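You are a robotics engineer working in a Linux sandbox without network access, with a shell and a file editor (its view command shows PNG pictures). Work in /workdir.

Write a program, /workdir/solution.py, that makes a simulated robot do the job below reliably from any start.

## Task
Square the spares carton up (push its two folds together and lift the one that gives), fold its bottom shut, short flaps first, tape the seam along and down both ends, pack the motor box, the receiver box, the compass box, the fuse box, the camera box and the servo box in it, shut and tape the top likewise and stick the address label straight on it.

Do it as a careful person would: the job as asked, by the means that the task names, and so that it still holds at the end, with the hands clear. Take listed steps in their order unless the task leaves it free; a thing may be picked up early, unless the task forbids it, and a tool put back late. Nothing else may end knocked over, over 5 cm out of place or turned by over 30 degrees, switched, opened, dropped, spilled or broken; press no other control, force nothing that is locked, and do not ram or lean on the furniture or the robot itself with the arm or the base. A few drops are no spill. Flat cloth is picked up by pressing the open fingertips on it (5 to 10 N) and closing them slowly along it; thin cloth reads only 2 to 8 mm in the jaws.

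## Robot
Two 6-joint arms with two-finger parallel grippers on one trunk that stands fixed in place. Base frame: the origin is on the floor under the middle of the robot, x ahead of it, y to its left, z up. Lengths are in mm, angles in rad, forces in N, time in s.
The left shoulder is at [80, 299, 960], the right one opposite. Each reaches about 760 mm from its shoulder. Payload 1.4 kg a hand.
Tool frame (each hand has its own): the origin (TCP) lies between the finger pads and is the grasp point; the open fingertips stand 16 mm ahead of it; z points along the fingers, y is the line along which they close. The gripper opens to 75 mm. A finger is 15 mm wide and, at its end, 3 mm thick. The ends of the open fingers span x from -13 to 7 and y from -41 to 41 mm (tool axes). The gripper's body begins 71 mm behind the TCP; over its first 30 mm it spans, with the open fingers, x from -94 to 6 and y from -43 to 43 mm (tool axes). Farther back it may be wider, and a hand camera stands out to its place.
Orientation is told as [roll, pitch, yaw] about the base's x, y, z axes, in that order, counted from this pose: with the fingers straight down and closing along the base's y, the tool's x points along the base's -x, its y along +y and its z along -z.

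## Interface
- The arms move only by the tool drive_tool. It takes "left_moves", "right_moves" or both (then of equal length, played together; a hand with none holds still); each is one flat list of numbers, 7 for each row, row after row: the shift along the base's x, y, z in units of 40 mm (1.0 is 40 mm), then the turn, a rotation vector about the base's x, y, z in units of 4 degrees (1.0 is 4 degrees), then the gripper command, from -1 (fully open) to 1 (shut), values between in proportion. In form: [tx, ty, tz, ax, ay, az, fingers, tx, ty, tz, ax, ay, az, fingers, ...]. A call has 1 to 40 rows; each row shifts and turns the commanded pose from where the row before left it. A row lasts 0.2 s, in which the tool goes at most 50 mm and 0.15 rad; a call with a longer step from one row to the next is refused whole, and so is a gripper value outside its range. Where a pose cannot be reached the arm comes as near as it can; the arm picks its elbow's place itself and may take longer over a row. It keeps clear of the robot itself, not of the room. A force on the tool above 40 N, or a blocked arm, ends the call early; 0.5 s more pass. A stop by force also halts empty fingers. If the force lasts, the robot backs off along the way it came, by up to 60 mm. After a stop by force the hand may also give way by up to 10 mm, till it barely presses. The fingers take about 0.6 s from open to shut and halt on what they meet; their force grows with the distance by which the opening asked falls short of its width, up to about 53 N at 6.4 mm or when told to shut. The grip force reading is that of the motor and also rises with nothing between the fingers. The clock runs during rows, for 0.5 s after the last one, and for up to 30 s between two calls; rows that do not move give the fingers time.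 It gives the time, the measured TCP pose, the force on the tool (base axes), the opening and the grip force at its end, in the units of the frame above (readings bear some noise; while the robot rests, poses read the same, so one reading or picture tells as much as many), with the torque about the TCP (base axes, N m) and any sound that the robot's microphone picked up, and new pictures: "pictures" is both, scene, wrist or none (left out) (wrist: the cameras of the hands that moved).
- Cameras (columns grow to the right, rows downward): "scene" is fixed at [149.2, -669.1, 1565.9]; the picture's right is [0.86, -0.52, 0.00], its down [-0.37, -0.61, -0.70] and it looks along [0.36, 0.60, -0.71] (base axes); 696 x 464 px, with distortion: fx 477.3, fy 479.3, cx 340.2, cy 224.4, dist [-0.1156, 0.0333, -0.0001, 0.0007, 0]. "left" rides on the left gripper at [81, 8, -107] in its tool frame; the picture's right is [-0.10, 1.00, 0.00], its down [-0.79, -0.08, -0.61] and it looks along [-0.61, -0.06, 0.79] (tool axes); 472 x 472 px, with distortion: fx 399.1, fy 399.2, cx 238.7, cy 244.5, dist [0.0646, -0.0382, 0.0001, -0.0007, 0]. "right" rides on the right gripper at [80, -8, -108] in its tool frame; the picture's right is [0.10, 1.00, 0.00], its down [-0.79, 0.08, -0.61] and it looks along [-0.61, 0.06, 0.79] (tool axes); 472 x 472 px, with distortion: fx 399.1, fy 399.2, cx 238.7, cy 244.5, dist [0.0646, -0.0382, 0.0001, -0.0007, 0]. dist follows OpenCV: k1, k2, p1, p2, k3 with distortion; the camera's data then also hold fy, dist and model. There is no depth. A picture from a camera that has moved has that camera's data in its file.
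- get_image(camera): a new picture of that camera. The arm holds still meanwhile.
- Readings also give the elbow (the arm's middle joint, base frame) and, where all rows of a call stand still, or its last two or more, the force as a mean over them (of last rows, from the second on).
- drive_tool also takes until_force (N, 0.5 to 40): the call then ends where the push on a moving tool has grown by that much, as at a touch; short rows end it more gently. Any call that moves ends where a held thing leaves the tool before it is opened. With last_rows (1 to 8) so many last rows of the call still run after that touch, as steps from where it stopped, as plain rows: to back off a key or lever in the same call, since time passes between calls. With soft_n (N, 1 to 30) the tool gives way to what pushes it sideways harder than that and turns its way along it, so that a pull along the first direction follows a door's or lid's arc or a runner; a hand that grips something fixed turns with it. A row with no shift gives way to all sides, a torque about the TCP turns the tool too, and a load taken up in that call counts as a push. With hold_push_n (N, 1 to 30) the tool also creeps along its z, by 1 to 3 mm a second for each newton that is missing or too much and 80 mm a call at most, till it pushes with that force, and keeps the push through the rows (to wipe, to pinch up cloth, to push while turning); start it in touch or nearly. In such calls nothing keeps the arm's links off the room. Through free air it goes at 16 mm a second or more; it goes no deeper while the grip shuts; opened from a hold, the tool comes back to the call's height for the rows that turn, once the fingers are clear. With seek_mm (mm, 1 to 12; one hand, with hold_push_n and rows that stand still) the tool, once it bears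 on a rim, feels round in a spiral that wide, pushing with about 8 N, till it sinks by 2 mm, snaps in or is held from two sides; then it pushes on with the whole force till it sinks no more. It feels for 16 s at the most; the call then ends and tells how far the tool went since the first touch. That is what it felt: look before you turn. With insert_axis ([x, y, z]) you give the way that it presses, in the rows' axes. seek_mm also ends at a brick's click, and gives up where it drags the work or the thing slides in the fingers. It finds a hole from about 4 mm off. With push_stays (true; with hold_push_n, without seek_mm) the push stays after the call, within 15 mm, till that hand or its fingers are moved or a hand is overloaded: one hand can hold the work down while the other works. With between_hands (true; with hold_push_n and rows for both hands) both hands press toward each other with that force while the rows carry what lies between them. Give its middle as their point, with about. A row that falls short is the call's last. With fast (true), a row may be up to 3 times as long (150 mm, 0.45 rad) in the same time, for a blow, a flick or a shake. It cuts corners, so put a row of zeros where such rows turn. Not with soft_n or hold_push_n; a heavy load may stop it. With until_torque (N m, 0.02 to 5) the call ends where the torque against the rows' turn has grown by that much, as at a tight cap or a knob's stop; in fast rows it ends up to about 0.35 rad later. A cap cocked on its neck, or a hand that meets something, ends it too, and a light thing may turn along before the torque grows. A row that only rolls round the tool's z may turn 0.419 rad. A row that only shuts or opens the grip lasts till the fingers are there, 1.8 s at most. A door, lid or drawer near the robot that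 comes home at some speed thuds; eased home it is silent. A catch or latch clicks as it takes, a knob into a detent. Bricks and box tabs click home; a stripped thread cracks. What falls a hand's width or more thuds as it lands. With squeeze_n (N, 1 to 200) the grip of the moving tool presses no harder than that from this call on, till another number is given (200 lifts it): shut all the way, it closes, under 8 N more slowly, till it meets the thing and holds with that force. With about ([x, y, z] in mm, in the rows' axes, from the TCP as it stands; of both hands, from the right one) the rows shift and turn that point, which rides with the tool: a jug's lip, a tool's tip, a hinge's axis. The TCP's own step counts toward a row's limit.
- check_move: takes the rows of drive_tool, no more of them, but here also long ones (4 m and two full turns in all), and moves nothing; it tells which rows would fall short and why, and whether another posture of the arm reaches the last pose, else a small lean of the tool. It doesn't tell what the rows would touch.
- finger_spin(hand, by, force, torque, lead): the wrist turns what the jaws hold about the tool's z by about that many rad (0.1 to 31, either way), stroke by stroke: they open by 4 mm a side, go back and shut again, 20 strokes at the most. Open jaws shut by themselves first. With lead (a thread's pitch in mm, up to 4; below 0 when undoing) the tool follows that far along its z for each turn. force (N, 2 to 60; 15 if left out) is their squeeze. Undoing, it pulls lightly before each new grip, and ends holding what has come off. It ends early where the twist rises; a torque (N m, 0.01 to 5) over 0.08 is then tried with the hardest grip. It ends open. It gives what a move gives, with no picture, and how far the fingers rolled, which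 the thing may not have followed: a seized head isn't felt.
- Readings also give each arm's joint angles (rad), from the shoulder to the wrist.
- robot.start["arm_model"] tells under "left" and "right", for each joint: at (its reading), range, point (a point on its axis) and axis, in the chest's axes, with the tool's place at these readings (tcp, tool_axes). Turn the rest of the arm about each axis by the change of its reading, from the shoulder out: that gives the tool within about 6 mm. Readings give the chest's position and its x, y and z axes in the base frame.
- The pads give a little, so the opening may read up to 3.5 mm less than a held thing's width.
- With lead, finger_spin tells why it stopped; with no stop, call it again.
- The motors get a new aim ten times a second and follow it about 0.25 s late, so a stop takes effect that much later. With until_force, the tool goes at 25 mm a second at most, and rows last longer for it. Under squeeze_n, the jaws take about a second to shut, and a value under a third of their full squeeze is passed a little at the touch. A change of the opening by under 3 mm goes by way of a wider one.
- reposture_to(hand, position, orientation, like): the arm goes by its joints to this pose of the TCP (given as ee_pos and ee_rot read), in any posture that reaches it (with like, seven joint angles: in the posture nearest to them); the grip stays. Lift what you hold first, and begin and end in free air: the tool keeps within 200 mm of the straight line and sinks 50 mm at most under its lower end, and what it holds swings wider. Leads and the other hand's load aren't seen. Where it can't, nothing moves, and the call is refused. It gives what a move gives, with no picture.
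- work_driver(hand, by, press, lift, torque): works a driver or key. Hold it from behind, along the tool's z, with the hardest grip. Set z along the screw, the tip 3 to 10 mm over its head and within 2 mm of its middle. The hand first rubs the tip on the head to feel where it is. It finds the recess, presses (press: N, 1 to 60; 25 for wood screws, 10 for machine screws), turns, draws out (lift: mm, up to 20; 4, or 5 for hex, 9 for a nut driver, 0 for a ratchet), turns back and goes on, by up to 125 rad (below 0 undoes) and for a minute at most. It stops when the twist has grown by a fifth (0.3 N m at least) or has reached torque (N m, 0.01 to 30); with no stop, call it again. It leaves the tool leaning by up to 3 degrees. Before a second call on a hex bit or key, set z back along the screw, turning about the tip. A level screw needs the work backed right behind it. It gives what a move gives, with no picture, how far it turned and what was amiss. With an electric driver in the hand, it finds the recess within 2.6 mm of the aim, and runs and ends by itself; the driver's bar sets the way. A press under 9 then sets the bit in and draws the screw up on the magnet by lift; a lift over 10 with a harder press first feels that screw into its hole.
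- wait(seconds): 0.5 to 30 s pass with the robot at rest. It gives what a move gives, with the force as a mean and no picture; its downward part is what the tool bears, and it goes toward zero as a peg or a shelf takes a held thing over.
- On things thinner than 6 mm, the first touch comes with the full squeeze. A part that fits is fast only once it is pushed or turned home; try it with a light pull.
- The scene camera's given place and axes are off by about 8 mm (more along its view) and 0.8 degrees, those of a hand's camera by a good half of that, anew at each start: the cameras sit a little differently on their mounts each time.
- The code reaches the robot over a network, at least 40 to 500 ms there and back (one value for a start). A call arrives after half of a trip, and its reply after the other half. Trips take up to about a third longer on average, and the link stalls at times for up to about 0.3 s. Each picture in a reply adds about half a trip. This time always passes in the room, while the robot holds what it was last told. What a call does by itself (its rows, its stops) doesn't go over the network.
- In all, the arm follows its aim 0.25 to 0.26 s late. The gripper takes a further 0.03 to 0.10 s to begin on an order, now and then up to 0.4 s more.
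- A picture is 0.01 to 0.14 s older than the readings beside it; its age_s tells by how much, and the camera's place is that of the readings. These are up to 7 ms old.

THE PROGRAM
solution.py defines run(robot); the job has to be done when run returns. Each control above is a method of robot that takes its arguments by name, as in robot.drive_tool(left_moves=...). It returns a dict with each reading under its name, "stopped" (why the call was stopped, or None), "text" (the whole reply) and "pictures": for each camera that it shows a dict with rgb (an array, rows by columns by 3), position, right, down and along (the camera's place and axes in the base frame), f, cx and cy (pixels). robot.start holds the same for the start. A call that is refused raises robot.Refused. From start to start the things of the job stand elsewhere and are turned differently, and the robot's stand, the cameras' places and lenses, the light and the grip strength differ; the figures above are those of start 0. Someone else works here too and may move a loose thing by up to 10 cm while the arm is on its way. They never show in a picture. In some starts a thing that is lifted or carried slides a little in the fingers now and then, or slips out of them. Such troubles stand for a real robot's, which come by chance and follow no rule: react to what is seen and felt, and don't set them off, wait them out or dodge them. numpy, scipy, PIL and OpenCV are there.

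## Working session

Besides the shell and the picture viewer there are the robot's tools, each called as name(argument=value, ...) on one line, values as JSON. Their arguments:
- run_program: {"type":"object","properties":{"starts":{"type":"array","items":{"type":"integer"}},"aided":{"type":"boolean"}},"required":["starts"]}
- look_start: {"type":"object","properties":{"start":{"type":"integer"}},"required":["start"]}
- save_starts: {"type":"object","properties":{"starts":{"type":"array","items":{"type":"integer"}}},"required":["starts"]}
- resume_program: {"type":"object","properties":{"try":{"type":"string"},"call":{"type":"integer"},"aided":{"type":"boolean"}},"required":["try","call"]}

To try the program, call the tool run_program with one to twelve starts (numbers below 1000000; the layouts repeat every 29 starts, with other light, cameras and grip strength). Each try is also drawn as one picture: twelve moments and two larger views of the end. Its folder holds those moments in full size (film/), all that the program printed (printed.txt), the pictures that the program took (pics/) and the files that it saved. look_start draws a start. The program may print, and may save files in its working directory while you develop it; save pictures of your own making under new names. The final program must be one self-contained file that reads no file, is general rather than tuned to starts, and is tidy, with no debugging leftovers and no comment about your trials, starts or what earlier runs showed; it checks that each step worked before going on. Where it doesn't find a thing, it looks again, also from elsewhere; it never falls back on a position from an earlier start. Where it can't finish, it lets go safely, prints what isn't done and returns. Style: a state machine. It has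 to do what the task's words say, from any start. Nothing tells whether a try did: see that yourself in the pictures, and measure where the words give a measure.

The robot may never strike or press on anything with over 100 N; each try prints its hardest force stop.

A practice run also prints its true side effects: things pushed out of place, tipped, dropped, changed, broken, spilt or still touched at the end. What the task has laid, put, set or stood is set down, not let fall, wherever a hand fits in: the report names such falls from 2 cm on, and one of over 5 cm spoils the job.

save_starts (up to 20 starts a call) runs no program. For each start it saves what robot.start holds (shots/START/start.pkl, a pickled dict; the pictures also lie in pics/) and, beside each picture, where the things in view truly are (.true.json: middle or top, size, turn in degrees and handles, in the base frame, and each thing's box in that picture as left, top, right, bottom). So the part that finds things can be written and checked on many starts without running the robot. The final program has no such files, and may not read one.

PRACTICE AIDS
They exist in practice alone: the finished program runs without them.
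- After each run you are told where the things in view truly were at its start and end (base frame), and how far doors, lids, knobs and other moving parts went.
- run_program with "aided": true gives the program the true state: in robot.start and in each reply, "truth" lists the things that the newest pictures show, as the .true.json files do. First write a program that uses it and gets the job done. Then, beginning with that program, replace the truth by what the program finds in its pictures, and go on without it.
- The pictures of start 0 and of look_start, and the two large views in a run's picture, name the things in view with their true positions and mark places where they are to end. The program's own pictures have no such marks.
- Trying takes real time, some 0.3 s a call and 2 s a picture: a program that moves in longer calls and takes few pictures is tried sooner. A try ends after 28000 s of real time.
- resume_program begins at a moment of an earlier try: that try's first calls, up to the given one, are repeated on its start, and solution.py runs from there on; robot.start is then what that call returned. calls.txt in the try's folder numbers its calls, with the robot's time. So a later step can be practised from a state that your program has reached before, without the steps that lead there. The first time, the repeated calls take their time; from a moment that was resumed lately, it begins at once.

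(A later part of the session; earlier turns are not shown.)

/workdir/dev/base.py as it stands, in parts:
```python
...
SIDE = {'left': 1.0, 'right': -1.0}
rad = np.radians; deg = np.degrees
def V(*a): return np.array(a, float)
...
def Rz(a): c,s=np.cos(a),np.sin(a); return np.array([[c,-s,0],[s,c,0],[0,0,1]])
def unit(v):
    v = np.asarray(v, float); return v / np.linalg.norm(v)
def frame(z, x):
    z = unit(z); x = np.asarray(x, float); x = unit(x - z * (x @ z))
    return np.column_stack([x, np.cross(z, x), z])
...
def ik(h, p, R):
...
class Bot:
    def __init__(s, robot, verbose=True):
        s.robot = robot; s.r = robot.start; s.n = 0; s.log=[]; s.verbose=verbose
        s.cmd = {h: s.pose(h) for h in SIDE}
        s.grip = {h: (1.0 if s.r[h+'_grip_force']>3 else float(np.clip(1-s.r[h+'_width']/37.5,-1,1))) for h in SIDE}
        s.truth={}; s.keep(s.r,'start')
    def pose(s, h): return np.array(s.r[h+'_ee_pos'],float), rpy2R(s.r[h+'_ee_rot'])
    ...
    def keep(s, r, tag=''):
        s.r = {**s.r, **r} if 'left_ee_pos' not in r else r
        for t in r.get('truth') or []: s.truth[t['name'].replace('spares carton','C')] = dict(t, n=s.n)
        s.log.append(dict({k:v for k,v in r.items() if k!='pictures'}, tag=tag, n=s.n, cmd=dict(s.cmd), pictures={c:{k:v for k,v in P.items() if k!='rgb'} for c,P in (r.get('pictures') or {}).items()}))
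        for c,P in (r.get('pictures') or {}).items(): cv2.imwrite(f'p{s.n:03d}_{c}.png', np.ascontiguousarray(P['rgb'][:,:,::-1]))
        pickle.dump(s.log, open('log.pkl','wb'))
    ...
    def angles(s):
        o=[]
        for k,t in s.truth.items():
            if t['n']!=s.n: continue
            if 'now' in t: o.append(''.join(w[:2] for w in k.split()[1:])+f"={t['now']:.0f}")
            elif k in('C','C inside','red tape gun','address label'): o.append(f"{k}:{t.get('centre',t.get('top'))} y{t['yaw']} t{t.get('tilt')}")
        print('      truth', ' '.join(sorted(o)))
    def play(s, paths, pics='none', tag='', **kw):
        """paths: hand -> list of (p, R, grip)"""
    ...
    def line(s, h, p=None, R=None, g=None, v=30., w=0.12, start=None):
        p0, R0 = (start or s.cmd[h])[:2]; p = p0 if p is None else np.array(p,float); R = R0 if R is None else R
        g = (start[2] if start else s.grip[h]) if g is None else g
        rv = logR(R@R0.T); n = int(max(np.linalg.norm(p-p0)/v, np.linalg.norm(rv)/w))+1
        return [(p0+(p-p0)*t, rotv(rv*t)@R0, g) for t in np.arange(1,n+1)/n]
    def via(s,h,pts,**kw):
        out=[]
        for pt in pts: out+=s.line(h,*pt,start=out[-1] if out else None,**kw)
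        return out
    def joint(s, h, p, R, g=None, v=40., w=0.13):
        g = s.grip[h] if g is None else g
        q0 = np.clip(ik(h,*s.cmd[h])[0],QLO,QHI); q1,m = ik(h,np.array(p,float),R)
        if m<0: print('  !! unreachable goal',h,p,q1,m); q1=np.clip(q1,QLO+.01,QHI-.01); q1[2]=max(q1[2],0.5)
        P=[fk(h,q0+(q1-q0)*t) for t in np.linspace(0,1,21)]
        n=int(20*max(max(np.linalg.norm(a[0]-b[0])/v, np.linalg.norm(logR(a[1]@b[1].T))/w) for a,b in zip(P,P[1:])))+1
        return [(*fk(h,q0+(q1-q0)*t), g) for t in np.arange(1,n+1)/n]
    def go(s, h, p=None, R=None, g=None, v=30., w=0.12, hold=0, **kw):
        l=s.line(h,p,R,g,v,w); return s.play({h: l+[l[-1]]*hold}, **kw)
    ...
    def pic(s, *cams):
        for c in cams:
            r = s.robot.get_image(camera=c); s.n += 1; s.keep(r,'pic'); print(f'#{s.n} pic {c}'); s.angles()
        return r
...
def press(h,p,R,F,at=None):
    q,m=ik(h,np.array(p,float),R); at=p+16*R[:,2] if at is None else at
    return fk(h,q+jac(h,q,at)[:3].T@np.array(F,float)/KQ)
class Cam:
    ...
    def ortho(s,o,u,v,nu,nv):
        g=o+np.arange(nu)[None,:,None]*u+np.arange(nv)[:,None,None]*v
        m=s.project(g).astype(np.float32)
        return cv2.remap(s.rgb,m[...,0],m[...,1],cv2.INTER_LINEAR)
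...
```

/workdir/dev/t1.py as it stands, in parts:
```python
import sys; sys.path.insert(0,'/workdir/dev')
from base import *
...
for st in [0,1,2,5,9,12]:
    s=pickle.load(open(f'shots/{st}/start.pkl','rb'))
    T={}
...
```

View /workdir/v/a.png

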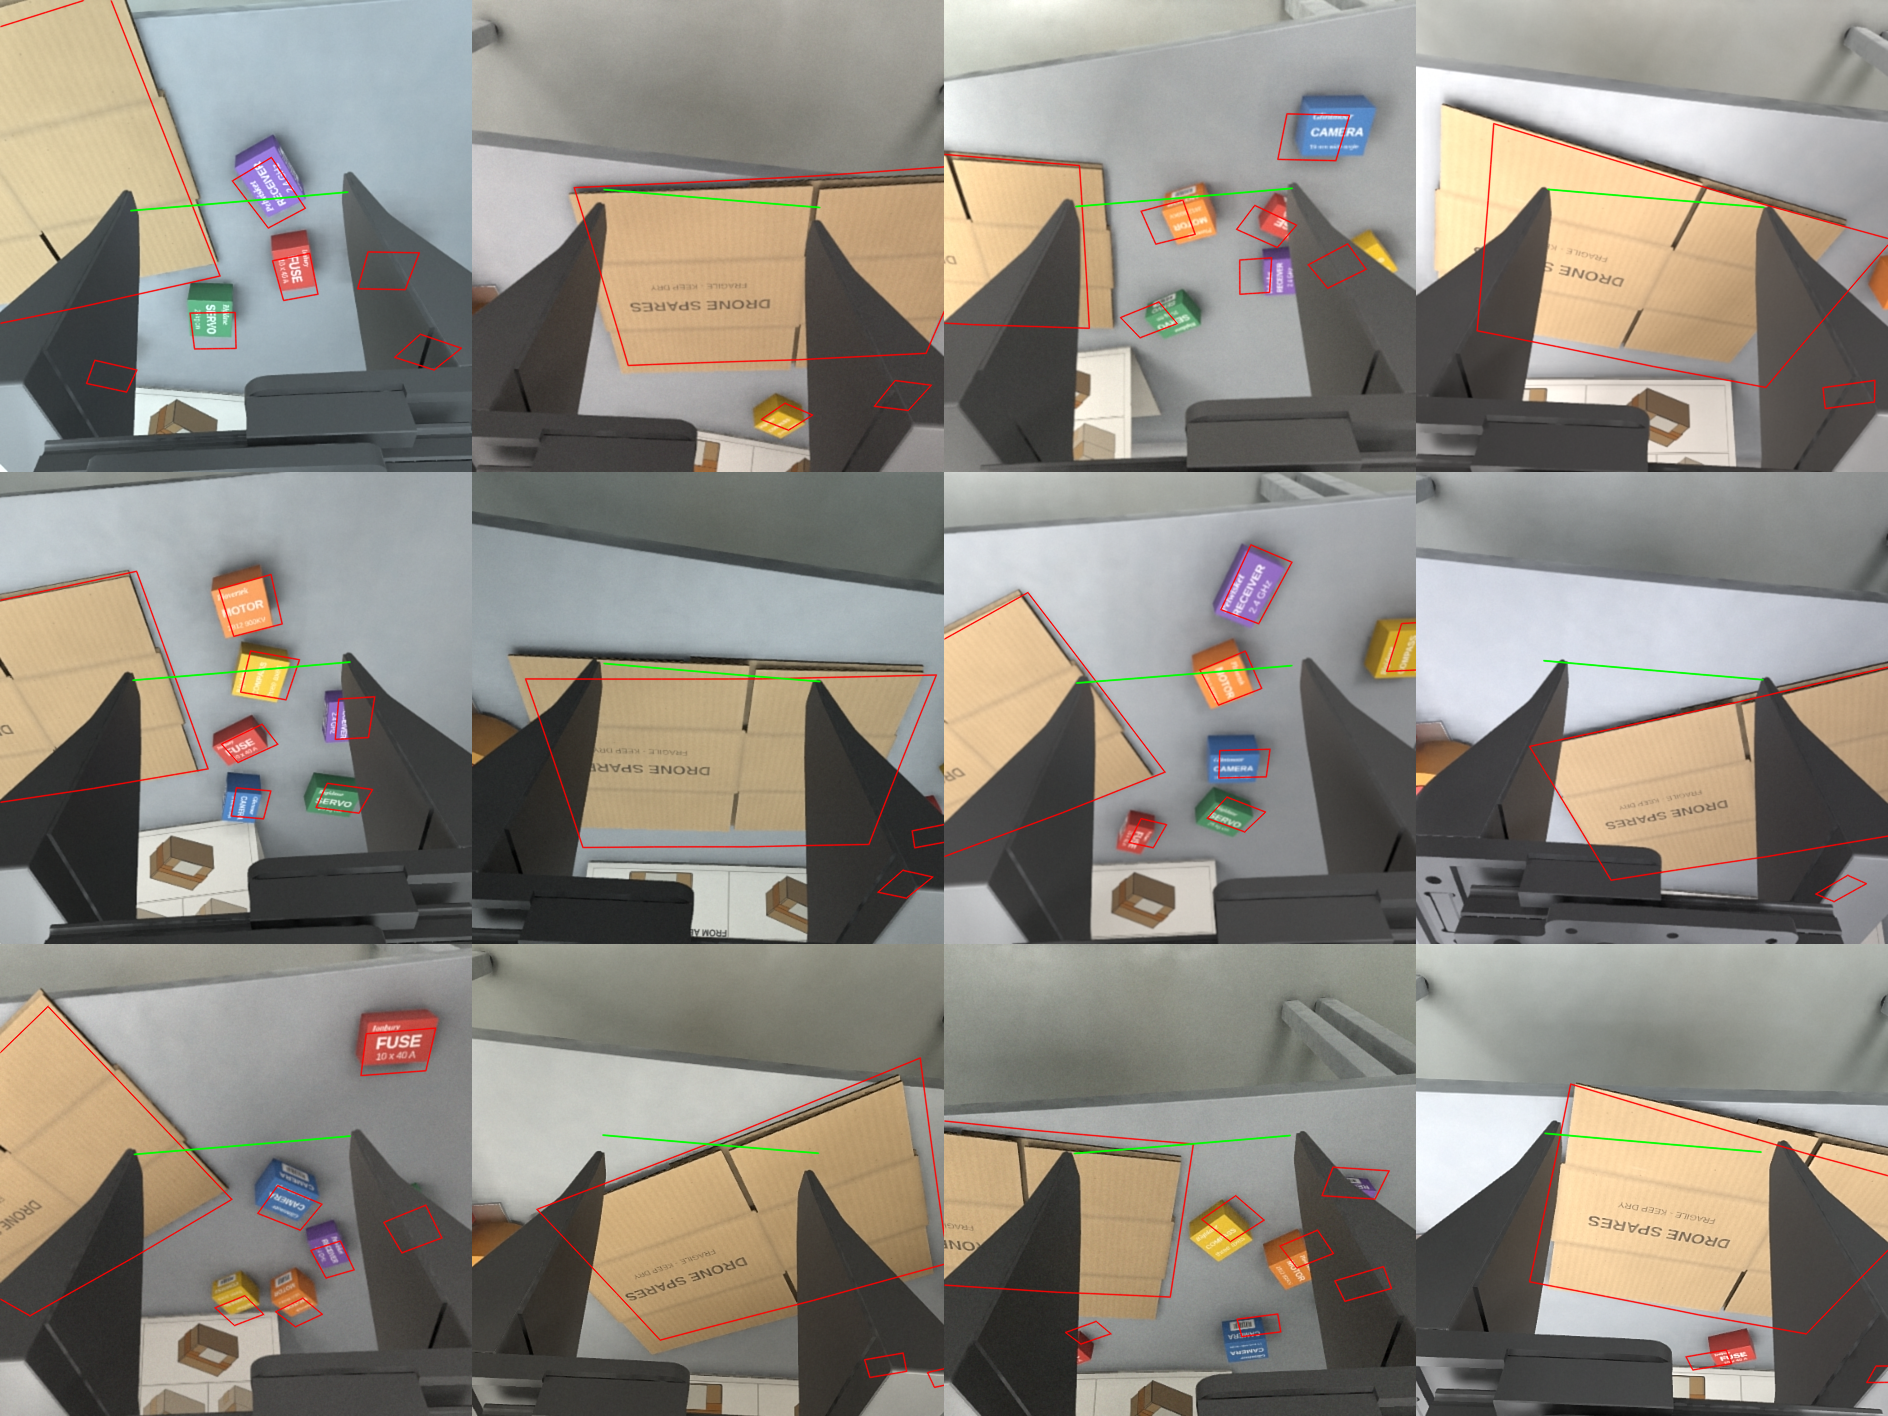

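```bash
cd /workdir; cat > dev/t2.py <<'EOF'
import sys; sys.path.insert(0,'/workdir/dev')
from base import *
out=[]
for st,c in [(14,(402,-271)),(2,(502,-271)),(22,(352,-221))]:
    s=pickle.load(open(f'shots/{st}/start.pkl','rb')); cam=Cam(s['pictures']['scene'])
    u=Rz(rad(10))@X; v=Rz(rad(10))@Y; row=[]
    for z in (797,742):
        im=cam.ortho(V(*c,z)-190*u+100*v,u*.4,-v*.4,950,500)
        for i in range(0,950,50): cv2.line(im,(i+25,0),(i+25,8),(255,255,0)); cv2.putText(im,str(int(i*.4-180)),(i+10,22),0,.4,(255,255,0))
        for i in range(0,500,50): cv2.line(im,(0,i),(8,i),(255,255,0)); cv2.putText(im,str(int(100-i*.4)),(10,i+4),0,.4,(255,255,0))
        im[0::50,25::50]=(0,255,0); im[1::50,25::50]=(0,255,0);im[0::50,26::50]=(0,255,0); im[1::50,26::50]=(0,255,0)
        row.append(im)
    out.append(np.hstack(row))
cv2.imwrite('v/a.png',np.vstack(out)[:,:,::-1])
EOF
python3 dev/t2.py
```

```text
(no output)
```

View /workdir/v/a.png

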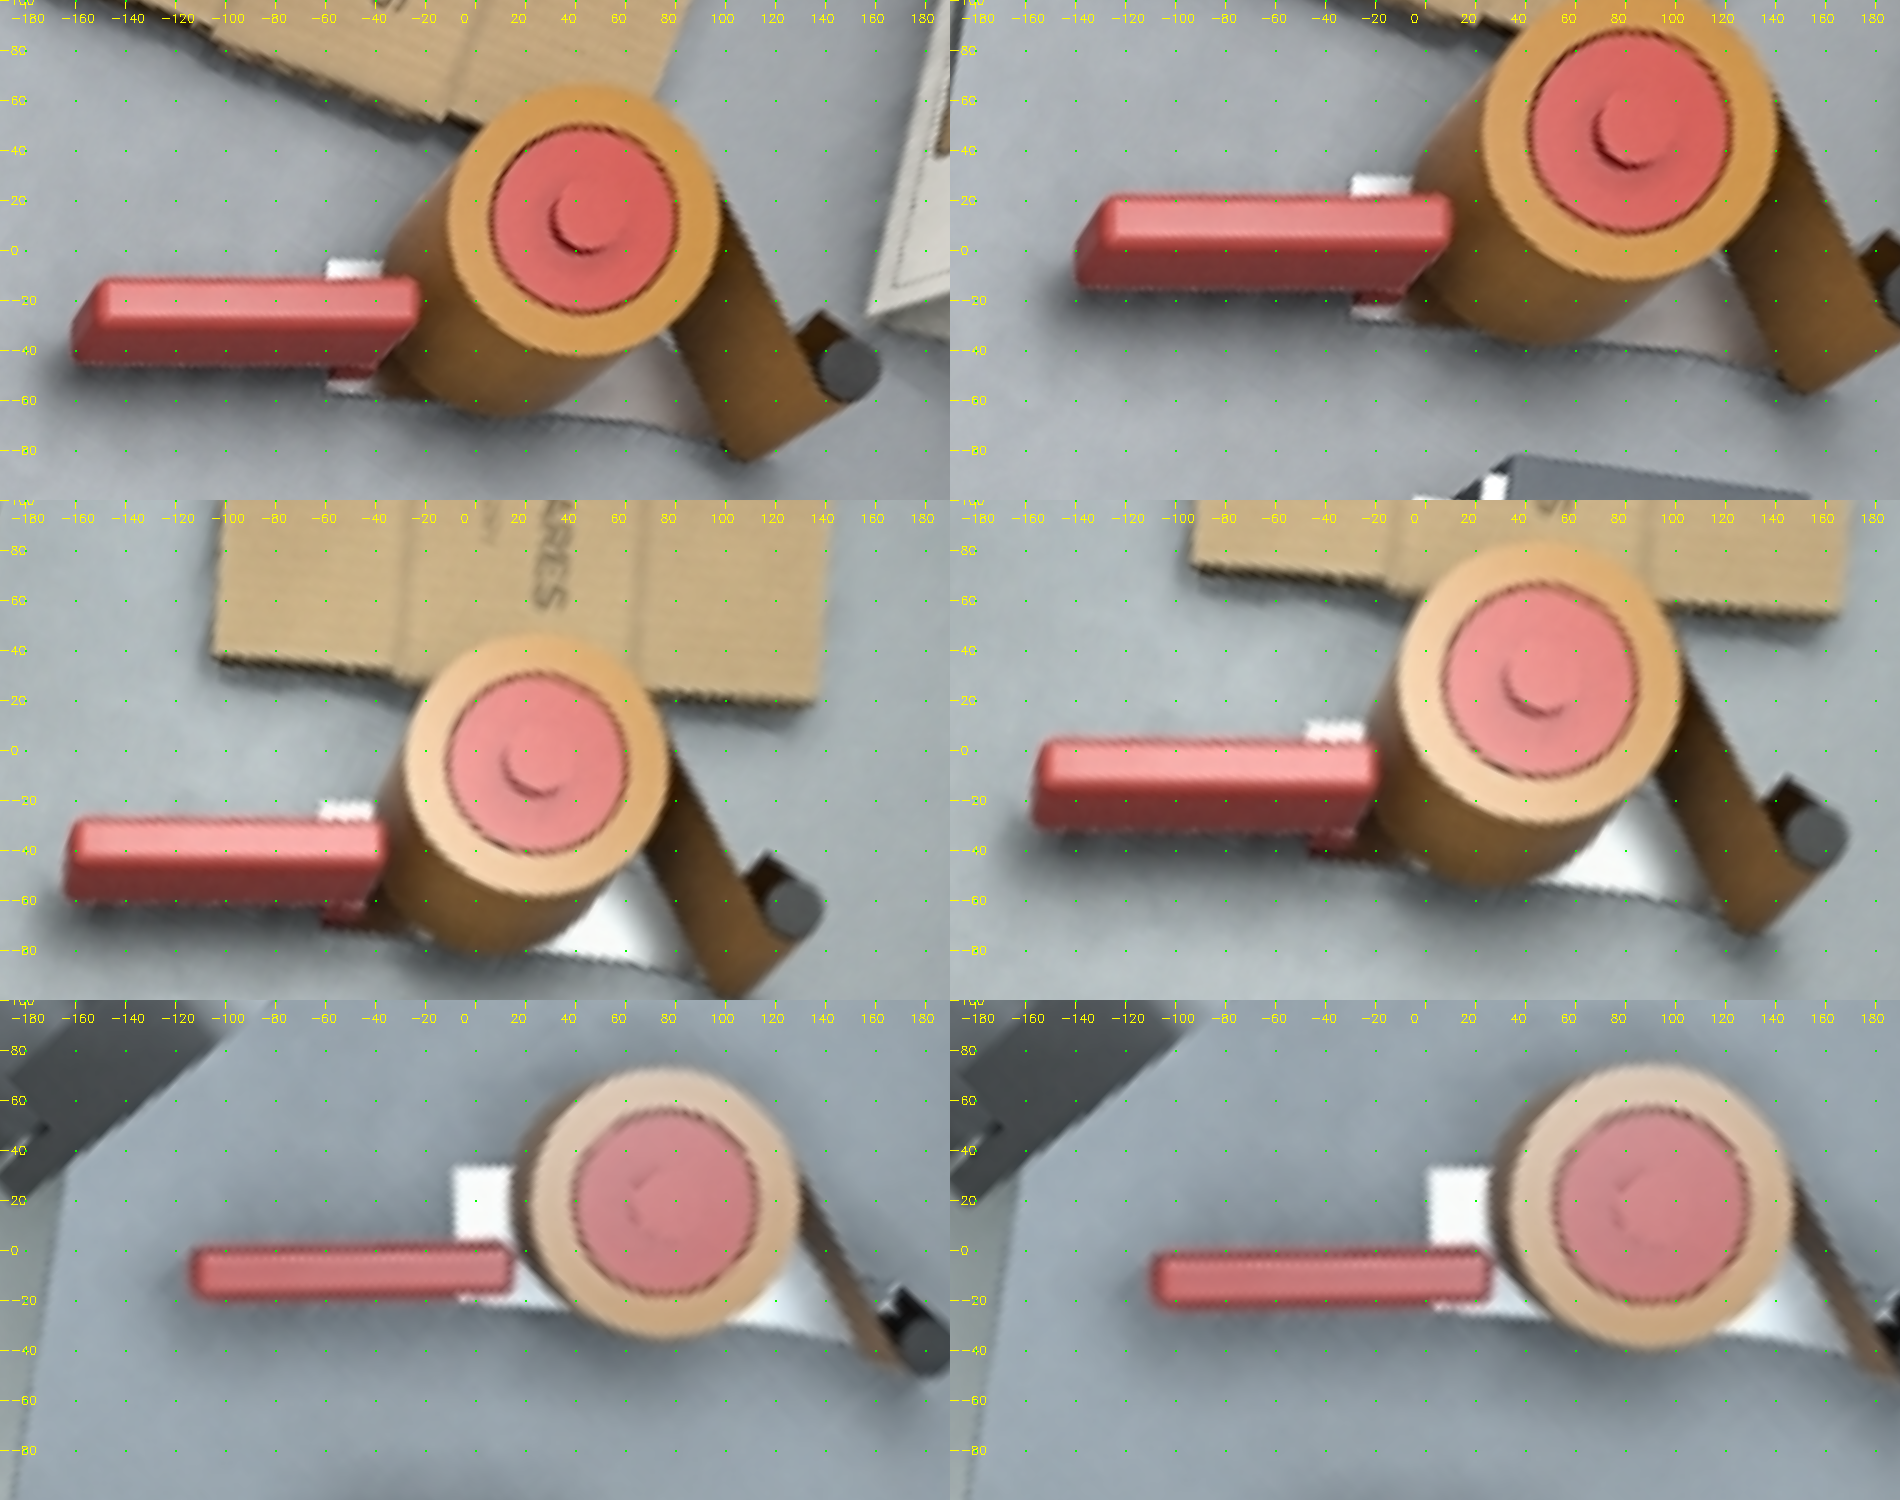

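```bash
cd /workdir; cat > dev/t3.py <<'EOF'
import sys; sys.path.insert(0,'/workdir/dev')
from base import *
def gunR(d,beta):
    b=rad(beta); gx=-d*np.cos(b)-Z*np.sin(b); gz=np.cross(Z,d); return np.column_stack([gx,np.cross(gz,gx),gz])
def grasp(th,gx,rev=False):
    t=rad(th); z=V(np.sin(t),0,-np.cos(t)); x=V(-np.cos(t),0,-np.sin(t))
    return V(gx,33,0),frame(z,-x if rev else x)
def stroke(c,d,top,b0=80,b1=45):
    c=V(*c,top); o=[]
    for s,z,b in [(-140,-50,b0),(-122,-50,b0),(-122,12,b0),(0,12,(b0+b1)/2),(122,12,b1),(122,-55,b1),(135,-75,75)]: o.append((c+d*s+Z*z,gunR(d,b)))
    return o
if __name__=='__main__':
  for rev in (0,1):
    for top in (841,921):
      res=[]
      for th in (0,15,30,45)+((60,) if rev else ()):
        gp,gR=grasp(th,-190,rev)
        for a in range(0,360,15):
          d=Rz(rad(a))@X; best=(-9,)
          for x in (400,450,500):
            for y in (-50,0,50,100):
              m=min(ik('right',p+R@gp,R@gR)[1] for p,R in stroke((x,y),d,top))
              best=max(best,(round(m,2),th,a,x,y))
          res.append(best)
      print(rev,top,[tuple(map(float,r)) for r in sorted(res)[::-1][:14]])
EOF
python3 dev/t3.py
```

```text
0 841 [(0.03, 15.0, 195.0, 400.0, 0.0), (-0.06, 30.0, 180.0, 450.0, -50.0), (-0.07, 45.0, 180.0, 450.0, -50.0), (-0.07, 30.0, 195.0, 400.0, -50.0), (-0.14, 45.0, 195.0, 400.0, -50.0), (-0.19, 15.0, 180.0, 500.0, -50.0), (-0.38, 45.0, 165.0, 500.0, -50.0), (-0.43, 30.0, 165.0, 500.0, -50.0), (-0.57, 15.0, 165.0, 500.0, -50.0), (-0.6, 45.0, 210.0, 400.0, -50.0), (-0.66, 30.0, 210.0, 400.0, -50.0), (-0.69, 30.0, 150.0, 500.0, -50.0), (-0.71, 45.0, 150.0, 500.0, -50.0), (-0.72, 15.0, 75.0, 400.0, -50.0)]
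0 921 [(-0.16, 30.0, 180.0, 400.0, -50.0), (-0.22, 45.0, 180.0, 400.0, -50.0), (-0.22, 15.0, 195.0, 400.0, 50.0), (-0.26, 15.0, 180.0, 450.0, -50.0), (-0.4, 45.0, 165.0, 500.0, -50.0), (-0.43, 30.0, 195.0, 400.0, -50.0), (-0.43, 30.0, 165.0, 500.0, -50.0), (-0.55, 45.0, 195.0, 400.0, -50.0), (-0.57, 15.0, 165.0, 500.0, -50.0), (-0.69, 30.0, 150.0, 500.0, -50.0), (-0.71, 45.0, 150.0, 500.0, -50.0), (-0.73, 15.0, 150.0, 500.0, -50.0), (-0.84, 15.0, 135.0, 500.0, -50.0), (-0.84, 15.0, 75.0, 400.0, -50.0)]
1 841 [(0.85, 15.0, 135.0, 500.0, 50.0), (0.82, 15.0, 150.0, 400.0, 100.0), (0.76, 30.0, 150.0, 450.0, 0.0), (0.75, 30.0, 135.0, 500.0, -50.0), (0.69, 15.0, 120.0, 500.0, -50.0), (0.64, 45.0, 150.0, 400.0, -50.0), (0.62, 15.0, 165.0, 400.0, 100.0), (0.61, 30.0, 165.0, 400.0, 50.0), (0.6, 45.0, 135.0, 450.0, -50.0), (0.58, 0.0, 135.0, 500.0, 100.0), (0.55, 30.0, 120.0, 500.0, -50.0), (0.55, 0.0, 120.0, 500.0, 50.0), (0.45, 0.0, 105.0, 500.0, 0.0), (0.41, 15.0, 105.0, 450.0, -50.0)]
1 921 [(0.88, 15.0, 135.0, 500.0, -50.0), (0.87, 15.0, 150.0, 400.0, 100.0), (0.84, 0.0, 135.0, 500.0, 100.0), (0.79, 0.0, 120.0, 500.0, 0.0), (0.69, 15.0, 120.0, 500.0, -50.0), (0.68, 30.0, 150.0, 400.0, -50.0), (0.66, 0.0, 150.0, 450.0, 100.0), (0.66, 0.0, 105.0, 500.0, -50.0), (0.65, 30.0, 135.0, 450.0, -50.0), (0.62, 15.0, 165.0, 400.0, 50.0), (0.57, 0.0, 165.0, 400.0, 100.0), (0.38, 0.0, 180.0, 400.0, 100.0), (0.29, 30.0, 165.0, 400.0, -50.0), (0.29, 0.0, 90.0, 400.0, -50.0)]
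```

```bash
cd /workdir; cat > solution.py <<'EOF'
import sys; sys.path.insert(0,'/workdir/dev')
from base import *
def run(robot):
    b=Bot(robot)
    C=b.truth['C']; c=V(*C['centre'][:2],740); a=rad(C['yaw']); u=V(np.cos(a),np.sin(a),0); v=np.cross(Z,u)
    W={'left':0,'right':12}
    def at(h,s,z,lean,F=0,fz=0):
        t=rad(lean)*SIDE[h]
        R=frame(-Z*np.cos(t)+u*np.sin(t),-v)
        tip=V(0,-SIDE[h]*(W[h]/2+3),16)
        return press(h,c+u*s+Z*z-R@tip,R,u*F*SIDE[h]+fz*Z)
    def both(l,r,v=30,hold=0,**kw):
        L=b.line('left',*at('left',*l),v=v); R=b.line('right',*at('right',*r),v=v)
        return b.play({'left':L+L[-1:]*hold,'right':R+R[-1:]*hold},**kw)
    b.play({'left':b.joint('left',*at('left',-130,70,10),g=1),'right':b.joint('right',*at('right',290,70,0),g=1-W['right']/37.5)})
    both((-120,20,30),(280,25,30))
    both((-120,0,30),(280,5,30),v=5)
    both((-110,0,30),(270,5,30),v=5,pics='both')
    for F in [4,6,8,10,12,14,16,18,21]:
        both((-110,2,30,F),(270,7,30,F),v=5,hold=6); b.angles()
        if b.truth['C left wall']['now']>3: break
    for i in range(4):
        b.go('left'); b.angles()
    b.pic('left','right','scene')
EOF
sed -i "s/elif k in('C','C inside','red tape gun','address label')/elif k in s.watch/; s/s.truth={};/s.truth={}; s.watch=['C'];/" dev/base.py
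```

```text
(no output)
```

run_program(starts=[0], aided=true)

```text
start 0: the program ran to its end; ended at 32 s after 20 calls; force stops 0; side effects: spares carton is still touched; spares carton right is still touched; spares carton back is still touched; spares carton left is still touched; picture: runs/009_start0/film.png
truly, at the start (base frame, mm): spares carton middle [465.0, 122.0, 742.0], turned -81.0 degrees; motor box middle [559.0, 411.0, 759.0], turned -7.0 degrees; spares carton inside top [421.0, 115.0, 823.0], turned -81.0 degrees; receiver box middle [473.0, 306.0, 752.0], turned -152.0 degrees; compass box middle [708.0, 99.0, 754.0], turned 151.0 degrees; fuse box middle [570.0, 327.0, 753.0], turned 9.0 degrees; camera box middle [689.0, 471.0, 758.0], turned 60.0 degrees; servo box middle [639.0, 235.0, 754.0], turned -5.0 degrees; address label middle [529.0, -457.0, 815.0], turned -121.0 degrees; spares carton back bottom flap middle [401.0, -51.0, 751.0], turned to 0.0 degrees (shut 90.0, open 0.0); spares carton right bottom flap middle [410.0, -80.0, 745.0], turned to -0.0 degrees (shut 90.0, open 0.0); spares carton left bottom flap middle [374.0, 137.0, 748.0], turned to 0.0 degrees (shut 90.0, open 0.0); spares carton left wall middle [460.0, 151.0, 748.0], turned to 2.0 degrees (shut 90.0, open 0.0); spares carton front bottom flap middle [375.0, 107.0, 742.0], turned to 0.0 degrees (shut 90.0, open 0.0); spares carton left top flap middle [547.0, 166.0, 748.0], turned to 0.0 degrees (shut 90.0, open 0.0); spares carton back wall middle [491.0, -36.0, 751.0], turned to 178.0 degrees (shut 90.0, open 0.0)
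truly, at the end (base frame, mm): spares carton middle [465.0, 116.0, 745.0], turned -80.0 degrees; motor box middle [559.0, 411.0, 759.0], turned -7.0 degrees; spares carton inside top [422.0, 106.0, 827.0], turned -80.0 degrees; receiver box middle [473.0, 306.0, 752.0], turned -152.0 degrees; compass box middle [708.0, 99.0, 754.0], turned 151.0 degrees; fuse box middle [570.0, 327.0, 753.0], turned 9.0 degrees; camera box middle [689.0, 471.0, 758.0], turned 60.0 degrees; servo box middle [639.0, 235.0, 754.0], turned -5.0 degrees; address label middle [529.0, -457.0, 815.0], turned -121.0 degrees; spares carton right wall middle [497.0, -71.0, 742.0], turned to 2.0 degrees (shut 90.0, open 0.0); spares carton left wall middle [460.0, 146.0, 753.0], turned to 2.0 degrees (shut 90.0, open 0.0); spares carton back wall middle [492.0, -42.0, 750.0], turned to 178.0 degrees (shut 90.0, open 0.0); spares carton right bottom flap middle [411.0, -86.0, 742.0], turned to 0.0 degrees (shut 90.0, open 0.0); spares carton right top flap middle [583.0, -56.0, 742.0], turned to -0.0 degrees (shut 90.0, open 0.0); spares carton left top flap middle [546.0, 160.0, 753.0], turned to 0.0 degrees (shut 90.0, open 0.0); spares carton left bottom flap middle [374.0, 131.0, 753.0], turned to 0.0 degrees (shut 90.0, open 0.0)
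truly, parts that move: spares carton back bottom flap turns from 90 (shut) to 0 (open) degrees: 0 at the start, 0 to 0 on the way, 0 at the end; spares carton right bottom flap turns from 90 (shut) to 0 (open) degrees: -0 at the start, -0 to -0 on the way, 0 at the end; spares carton left bottom flap turns from 90 (shut) to 0 (open) degrees: 0 at the start, 0 to 0 on the way, 0 at the end; spares carton left wall turns from 90 (shut) to 0 (open) degrees: 2 at the start, 2 to 2 on the way, 2 at the end; spares carton front bottom flap turns from 90 (shut) to 0 (open) degrees: 0 at the start, 0 to 0 on the way, 0 at the end; spares carton left top flap turns from 90 (shut) to 0 (open) degrees: 0 at the start, 0 to 0 on the way, 0 at the end; spares carton back wall turns from 90 (shut) to 0 (open) degrees: 178 at the start, 178 to 178 on the way, 178 at the end; spares carton right wall turns from 90 (shut) to 0 (open) degrees: 2 at the start, 2 to 2 on the way, 2 at the end
 -1.5  43.  -19.6] eR=[9.9 0.3 1.5] F=[-2.8 10.9  0.8] w=0.0 g=40.4 | R p=[ 507.8 -145.1  764. ] e=[ 19.6 -51.5 -15.2] eR=[-9.2 -4.1 -1.7] F=[  1.7 -10.7   0.6] w=13.3 g=4.9 
      truth C:[465.0, 117.0, 745.0] y-80.0 t1 bawa=178 lebofl=0 letofl=0 lewa=2 ribofl=0 ritofl=-0 riwa=2
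#11  t=23.7 | L p=[447.6 228.4 760.4] e=[ -1.   50.  -22.9] eR=[11.5  0.5  1.9] F=[-2.5 13.2  1.6] w=0.0 g=39.7 | R p=[ 507.5 -144.5  763.7] e=[ 22.9 -59.7 -19.3] eR=[-10.8  -4.9  -2. ] F=[  4.2 -12.5   1.3] w=13.5 g=5.3 
      truth C:[465.0, 117.0, 745.0] y-80.0 t2 bawa=178 lebofl=0 letofl=0 lewa=2 ribofl=0 ritofl=-0 riwa=2
#12  t=26.1 | L p=[447.5 227.6 761.1] e=[ -0.7  56.5 -26.4] eR=[13.3  0.3  2.2] F=[-3.  15.   0.6] w=0.0 g=40.1 | R p=[ 507.1 -143.8  763.7] e=[ 26.1 -67.7 -23.3] eR=[-12.4  -5.8  -2.3] F=[  1.5 -14.5   0.8] w=13.5 g=5.3 
      truth C:[465.0, 117.0, 745.0] y-80.0 t2 bawa=178 lebofl=0 letofl=0 lewa=2 ribofl=0 ritofl=-0 riwa=2
#13  t=28.6 | L p=[447.5 226.7 761.3] e=[  0.2  66.4 -32.8] eR=[15.8  0.2  2.8] F=[-2.4 17.3  0.3] w=0.0 g=39.9 | R p=[ 506.7 -142.9  763.9] e=[ 31.3 -79.5 -29.3] eR=[-14.7  -6.9  -2.8] F=[  2.4 -17.8   0.7] w=13.8 g=7.8 
      truth C:[465.0, 116.0, 745.0] y-80.0 t2 bawa=178 lebofl=0 letofl=0 lewa=2 ribofl=0 ritofl=-0 riwa=2
#14  t=29.4 | L p=[447.5 226.7 761.3] e=[  0.2  66.4 -32.8] eR=[15.8  0.2  2.8] F=[-3.3 17.3  0.9] w=0.0 g=40.8 
      truth C:[465.0, 116.0, 745.0] y-80.0 t2 bawa=178 lebofl=0 letofl=0 lewa=2 ribofl=0 ritofl=-0 riwa=2
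#15  t=30.1 | L p=[447.5 226.7 761.3] e=[  0.2  66.4 -32.8] eR=[15.8  0.2  2.8] F=[-3.4 16.6  1.3] w=0.0 g=40.1 
      truth C:[465.0, 116.0, 745.0] y-80.0 t2 bawa=178 lebofl=0 letofl=0 lewa=2 ribofl=0 ritofl=-0 riwa=2
#16  t=30.9 | L p=[447.5 226.7 761.3] e=[  0.2  66.4 -32.8] eR=[15.8  0.2  2.8] F=[-3.3 17.8  1.6] w=0.0 g=40.3 
      truth C:[465.0, 116.0, 745.0] y-80.0 t2 bawa=178 lebofl=0 letofl=0 lewa=2 ribofl=0 ritofl=-0 riwa=2
#17  t=31.7 | L p=[447.5 226.7 761.3] e=[  0.2  66.4 -32.8] eR=[15.8  0.2  2.8] F=[-3.4 18.1  0. ] w=0.0 g=40.0 
      truth C:[465.0, 116.0, 745.0] y-80.0 t2 bawa=178 lebofl=0 letofl=0 lewa=2 ribofl=0 ritofl=-0 riwa=2
#18 pic left
      truth C:[465.0, 116.0, 745.0] y-80.0 t2 bawa=178 lebofl=0 letofl=0 lewa=2 ribofl=0 ritofl=-0 riwa=2
#19 pic right
      truth C:[465.0, 116.0, 745.0] y-80.0 t2 bawa=178 lebofl=0 letofl=0 lewa=2 ribofl=0 ritofl=-0 riwa=2
#20 pic scene
      truth C:[465.0, 116.0, 745.0] y-80.0 t2 bawa=178 lebofl=0 letofl=0 lewa=2 ribofl=0 ritofl=-0 riwa=2
```

```bash
cd /workdir; cat >> dev/base.py <<'EOF'
def resume(robot, run):
    import glob
    b=Bot(robot); L=pickle.load(open(glob.glob(f'/workdir/runs/{run}*/log.pkl')[0],'rb'))
    r=min([r for r in L if 'clock' in r],key=lambda r:abs(r['clock']-robot.start['clock']))
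    print('resumed at',r['n'],r['clock'],robot.start['clock'],[(V(*r[h+'_ee_pos'])-robot.start[h+'_ee_pos']) for h in SIDE])
    b.cmd=dict(r['cmd']); b.n=r['n']; b.grip=dict(r.get('grip',b.grip))
    b.log=[x for x in L if x['n']<=b.n]
    for x in b.log:
        for t in x.get('truth') or []: b.truth[t['name'].replace('spares carton','C')] = dict(t, n=x['n'])
    return b
EOF
sed -i "s/cmd=dict(s.cmd), /cmd=dict(s.cmd), grip=dict(s.grip), /" dev/base.py
cat > solution.py <<'EOF'
import sys; sys.path.insert(0,'/workdir/dev')
from base import *
def run(robot):
    b=resume(robot,'008')
    for i in range(5):
        b.play({h:b.line(h) for h in SIDE},pics='both' if i in (0,4) else 'none'); b.angles()
EOF
```

```text
(no output)
```

resume_program(try="008_start0", call=14, aided=true)

```text
start 0: the program ran to its end; ended at 24 s after 5 calls; force stops 0; side effects: spares carton is still touched; spares carton left is still touched; spares carton back is still touched; picture: runs/010_start0/film.png
truly, at the start (base frame, mm): spares carton middle [465.0, 122.0, 742.0], turned -81.0 degrees; motor box middle [559.0, 411.0, 759.0], turned -7.0 degrees; spares carton inside top [421.0, 115.0, 823.0], turned -81.0 degrees; receiver box middle [473.0, 306.0, 752.0], turned -152.0 degrees; compass box middle [708.0, 99.0, 754.0], turned 151.0 degrees; fuse box middle [570.0, 327.0, 753.0], turned 9.0 degrees; camera box middle [689.0, 471.0, 758.0], turned 60.0 degrees; servo box middle [639.0, 235.0, 754.0], turned -5.0 degrees; address label middle [529.0, -457.0, 815.0], turned -121.0 degrees; spares carton back bottom flap middle [401.0, -51.0, 751.0], turned to 0.0 degrees (shut 90.0, open 0.0); spares carton right bottom flap middle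 [410.0, -80.0, 745.0], turned to -0.0 degrees (shut 90.0, open 0.0); spares carton left bottom flap middle [374.0, 137.0, 748.0], turned to 0.0 degrees (shut 90.0, open 0.0); spares carton left wall middle [460.0, 151.0, 748.0], turned to 2.0 degrees (shut 90.0, open 0.0); spares carton front bottom flap middle [375.0, 107.0, 742.0], turned to 0.0 degrees (shut 90.0, open 0.0); spares carton left top flap middle [547.0, 166.0, 748.0], turned to 0.0 degrees (shut 90.0, open 0.0); spares carton back wall middle [491.0, -36.0, 751.0], turned to 178.0 degrees (shut 90.0, open 0.0)
truly, at the end (base frame, mm): spares carton middle [467.0, 120.0, 762.0], turned -80.0 degrees; receiver box middle [418.0, 288.0, 752.0], turned -156.0 degrees; compass box middle [708.0, 99.0, 754.0], turned 151.0 degrees; fuse box middle [570.0, 327.0, 753.0], turned 9.0 degrees; camera box middle [689.0, 471.0, 758.0], turned 60.0 degrees; servo box middle [639.0, 235.0, 754.0], turned -5.0 degrees; address label middle [529.0, -457.0, 815.0], turned -121.0 degrees; spares carton left wall middle [462.0, 147.0, 789.0], turned to 12.6 degrees (shut 90.0, open 0.0); spares carton back wall middle [495.0, -38.0, 771.0], turned to 167.4 degrees (shut 90.0, open 0.0); spares carton right bottom flap middle [414.0, -81.0, 744.0], turned to -0.0 degrees (shut 90.0, open 0.0); spares carton left top flap middle [548.0, 163.0, 789.0], turned to 0.0 degrees (shut 90.0, open 0.0); spares carton right top flap middle [586.0, -50.0, 744.0], turned to -0.0 degrees (shut 90.0, open 0.0); spares carton left bottom flap middle [376.0, 132.0, 789.0], turned to 0.0 degrees (shut 90.0, open 0.0); red tape gun middle [552.0, -271.0, 769.0], turned 10.0 degrees; spares carton back bottom flap middle [405.0, -54.0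, 771.0], turned to 0.0 degrees (shut 90.0, open 0.0); spares carton back top flap middle [585.0, -22.0, 771.0], turned to 0.0 degrees (shut 90.0, open 0.0)
truly, parts that move: spares carton back bottom flap turns from 90 (shut) to 0 (open) degrees: 0 at the start, 0 to 0 on the way, 0 at the end; spares carton right bottom flap turns from 90 (shut) to 0 (open) degrees: -0 at the start, -0 to -0 on the way, -0 at the end; spares carton left bottom flap turns from 90 (shut) to 0 (open) degrees: 0 at the start, 0 to 0 on the way, 0 at the end; spares carton left wall turns from 90 (shut) to 0 (open) degrees: 2 at the start, 2 to 12.6 on the way, 12.6 at the end; spares carton front bottom flap turns from 90 (shut) to 0 (open) degrees: 0 at the start, 0 to 0 on the way, 0 at the end; spares carton left top flap turns from 90 (shut) to 0 (open) degrees: 0 at the start, 0 to 0 on the way, 0 at the end; spares carton back wall turns from 90 (shut) to 0 (open) degrees: 178 at the start, 167.4 to 178 on the way, 167.4 at the end; spares carton right wall turns from 90 (shut) to 0 (open) degrees: 2 at the start, 2 to 2.5 on the way, 2.5 at the end
resumed at 14 19.7 19.7 [array([0. , 0.2, 0.1]), array([-0.3, -0.1,  0.1])]
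#15  t=20.4 | L p=[448.1 226.7 796.2] e=[ -2.6  75.3 -37.2] eR=[17.1  1.1  2.9] F=[-4.3 18.1  0.9] w=0.0 g=40.3 | R p=[ 509.4 -137.3  757.5] e=[  26.8 -119.7  -11.4] eR=[-21.4  -3.1  -2.7] F=[  2.2 -21.4   0.8] w=0.0 g=36.2 
      truth C:[467.0, 120.0, 762.0] y-80.0 t11 babofl=0 batofl=0 bawa=167 lebofl=0 letofl=0 lewa=13 ribofl=-0 ritofl=-0
      truth C:[467.0, 120.0, 762.0] y-80.0 t11 babofl=0 batofl=0 bawa=167 lebofl=0 letofl=0 lewa=13 ribofl=-0 ritofl=-0
#16  t=21.4 | L p=[448.1 226.6 796.3] e=[ -2.6  75.2 -37.1] eR=[17.1  1.1  2.9] F=[-2.6 19.2  2.2] w=0.0 g=39.9 | R p=[ 509.4 -137.3  757.4] e=[  26.8 -119.7  -11.5] eR=[-21.4  -3.1  -2.7] F=[  1.8 -20.2   0.3] w=0.0 g=36.4 
      truth C:[467.0, 120.0, 762.0] y-80.0 t11 babofl=0 batofl=0 bawa=167 lebofl=0 letofl=0 lewa=13 ribofl=-0 ritofl=-0
#17  t=22.1 | L p=[448.1 226.6 796.3] e=[ -2.6  75.2 -37.1] eR=[17.1  1.1  2.9] F=[-4.  18.3  1.9] w=0.0 g=40.0 | R p=[ 509.4 -137.3  757.4] e=[  26.8 -119.7  -11.5] eR=[-21.4  -3.1  -2.7] F=[  2.2 -21.1   0.9] w=0.0 g=36.3 
      truth C:[467.0, 120.0, 762.0] y-80.0 t11 babofl=0 batofl=0 bawa=167 lebofl=0 letofl=0 lewa=13 ribofl=-0 ritofl=-0
#18  t=22.9 | L p=[448.1 226.6 796.4] e=[ -2.6  75.2 -37. ] eR=[17.1  1.1  2.9] F=[-3.6 18.7  1.4] w=0.0 g=40.4 | R p=[ 509.4 -137.3  757.4] e=[  26.8 -119.7  -11.5] eR=[-21.4  -3.1  -2.7] F=[  2.3 -21.3   0. ] w=0.0 g=35.6 
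      truth C:[467.0, 120.0, 762.0] y-80.0 t11 babofl=0 batofl=0 bawa=167 lebofl=0 letofl=0 lewa=13 ribofl=-0 ritofl=-0
#19  t=23.7 | L p=[448.1 226.6 796.4] e=[ -2.6  75.2 -37. ] eR=[17.1  1.1  2.9] F=[-3.1 18.5  1.2] w=0.0 g=40.6 | R p=[ 509.4 -137.3  757.4] e=[  26.8 -119.7  -11.5] eR=[-21.4  -3.1  -2.7] F=[  2.2 -19.1   0.6] w=0.0 g=36.5 
      truth C:[467.0, 120.0, 762.0] y-80.0 t11 babofl=0 batofl=0 bawa=167 lebofl=0 letofl=0 lewa=13 ribofl=-0 ritofl=-0
      truth C:[467.0, 120.0, 762.0] y-80.0 t11 babofl=0 batofl=0 bawa=167 lebofl=0 letofl=0 lewa=13 ribofl=-0 ritofl=-0
```

```bash
cd /workdir; cat > solution.py <<'EOF'
import sys; sys.path.insert(0,'/workdir/dev')
from base import *
def run(robot):
    b=resume(robot,'008')
    c=V(466,120,740); a=rad(-80.3); u=V(np.cos(a),np.sin(a),0); v=np.cross(Z,u)
    def at(s,z,tilt,F):
        R=frame(-Z*np.cos(rad(tilt))+u*np.sin(rad(tilt)),-v)
        return (*press('left' if s<250 else 'right',c+u*s+Z*z-16*R[:,2],R,F),1)
    def st(th,F,off=0):
        s,z=110-220*np.cos(rad(th)),3+220*np.sin(rad(th)); d=unit(u*(270-s)-Z*z)
        return at(s-2-off*(d@u),z-off*d[2],25,d*F), at(273,-3,min(5,50-th*.85),-u*F*(d@u))
    def mv(a,bb,n,**kw):
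        P=[st(*(V(*a)+(V(*bb)-a)*t)) for t in np.arange(1,n+1)/n]
        b.play({'left':b.via('left',[p[0] for p in P]),'right':b.via('right',[p[1] for p in P])},**kw)
        if 'pics' not in kw: b.angles()
    mv((13,20),(13,6),8)
    mv((13,6),(30,5),8)
    mv((30,5),(60,4),10)
    mv((60,4),(90,3),10,pics='both')
    mv((90,3),(90,0),3)
    mv((90,0),(80,0),5)
    mv((80,0),(70,0),5)
    mv((70,0),(60,0),5,pics='both')
    mv((60,0),(50,0),5)
    mv((50,0),(40,0),5,pics='both')
EOF
```

```text
(no output)
```

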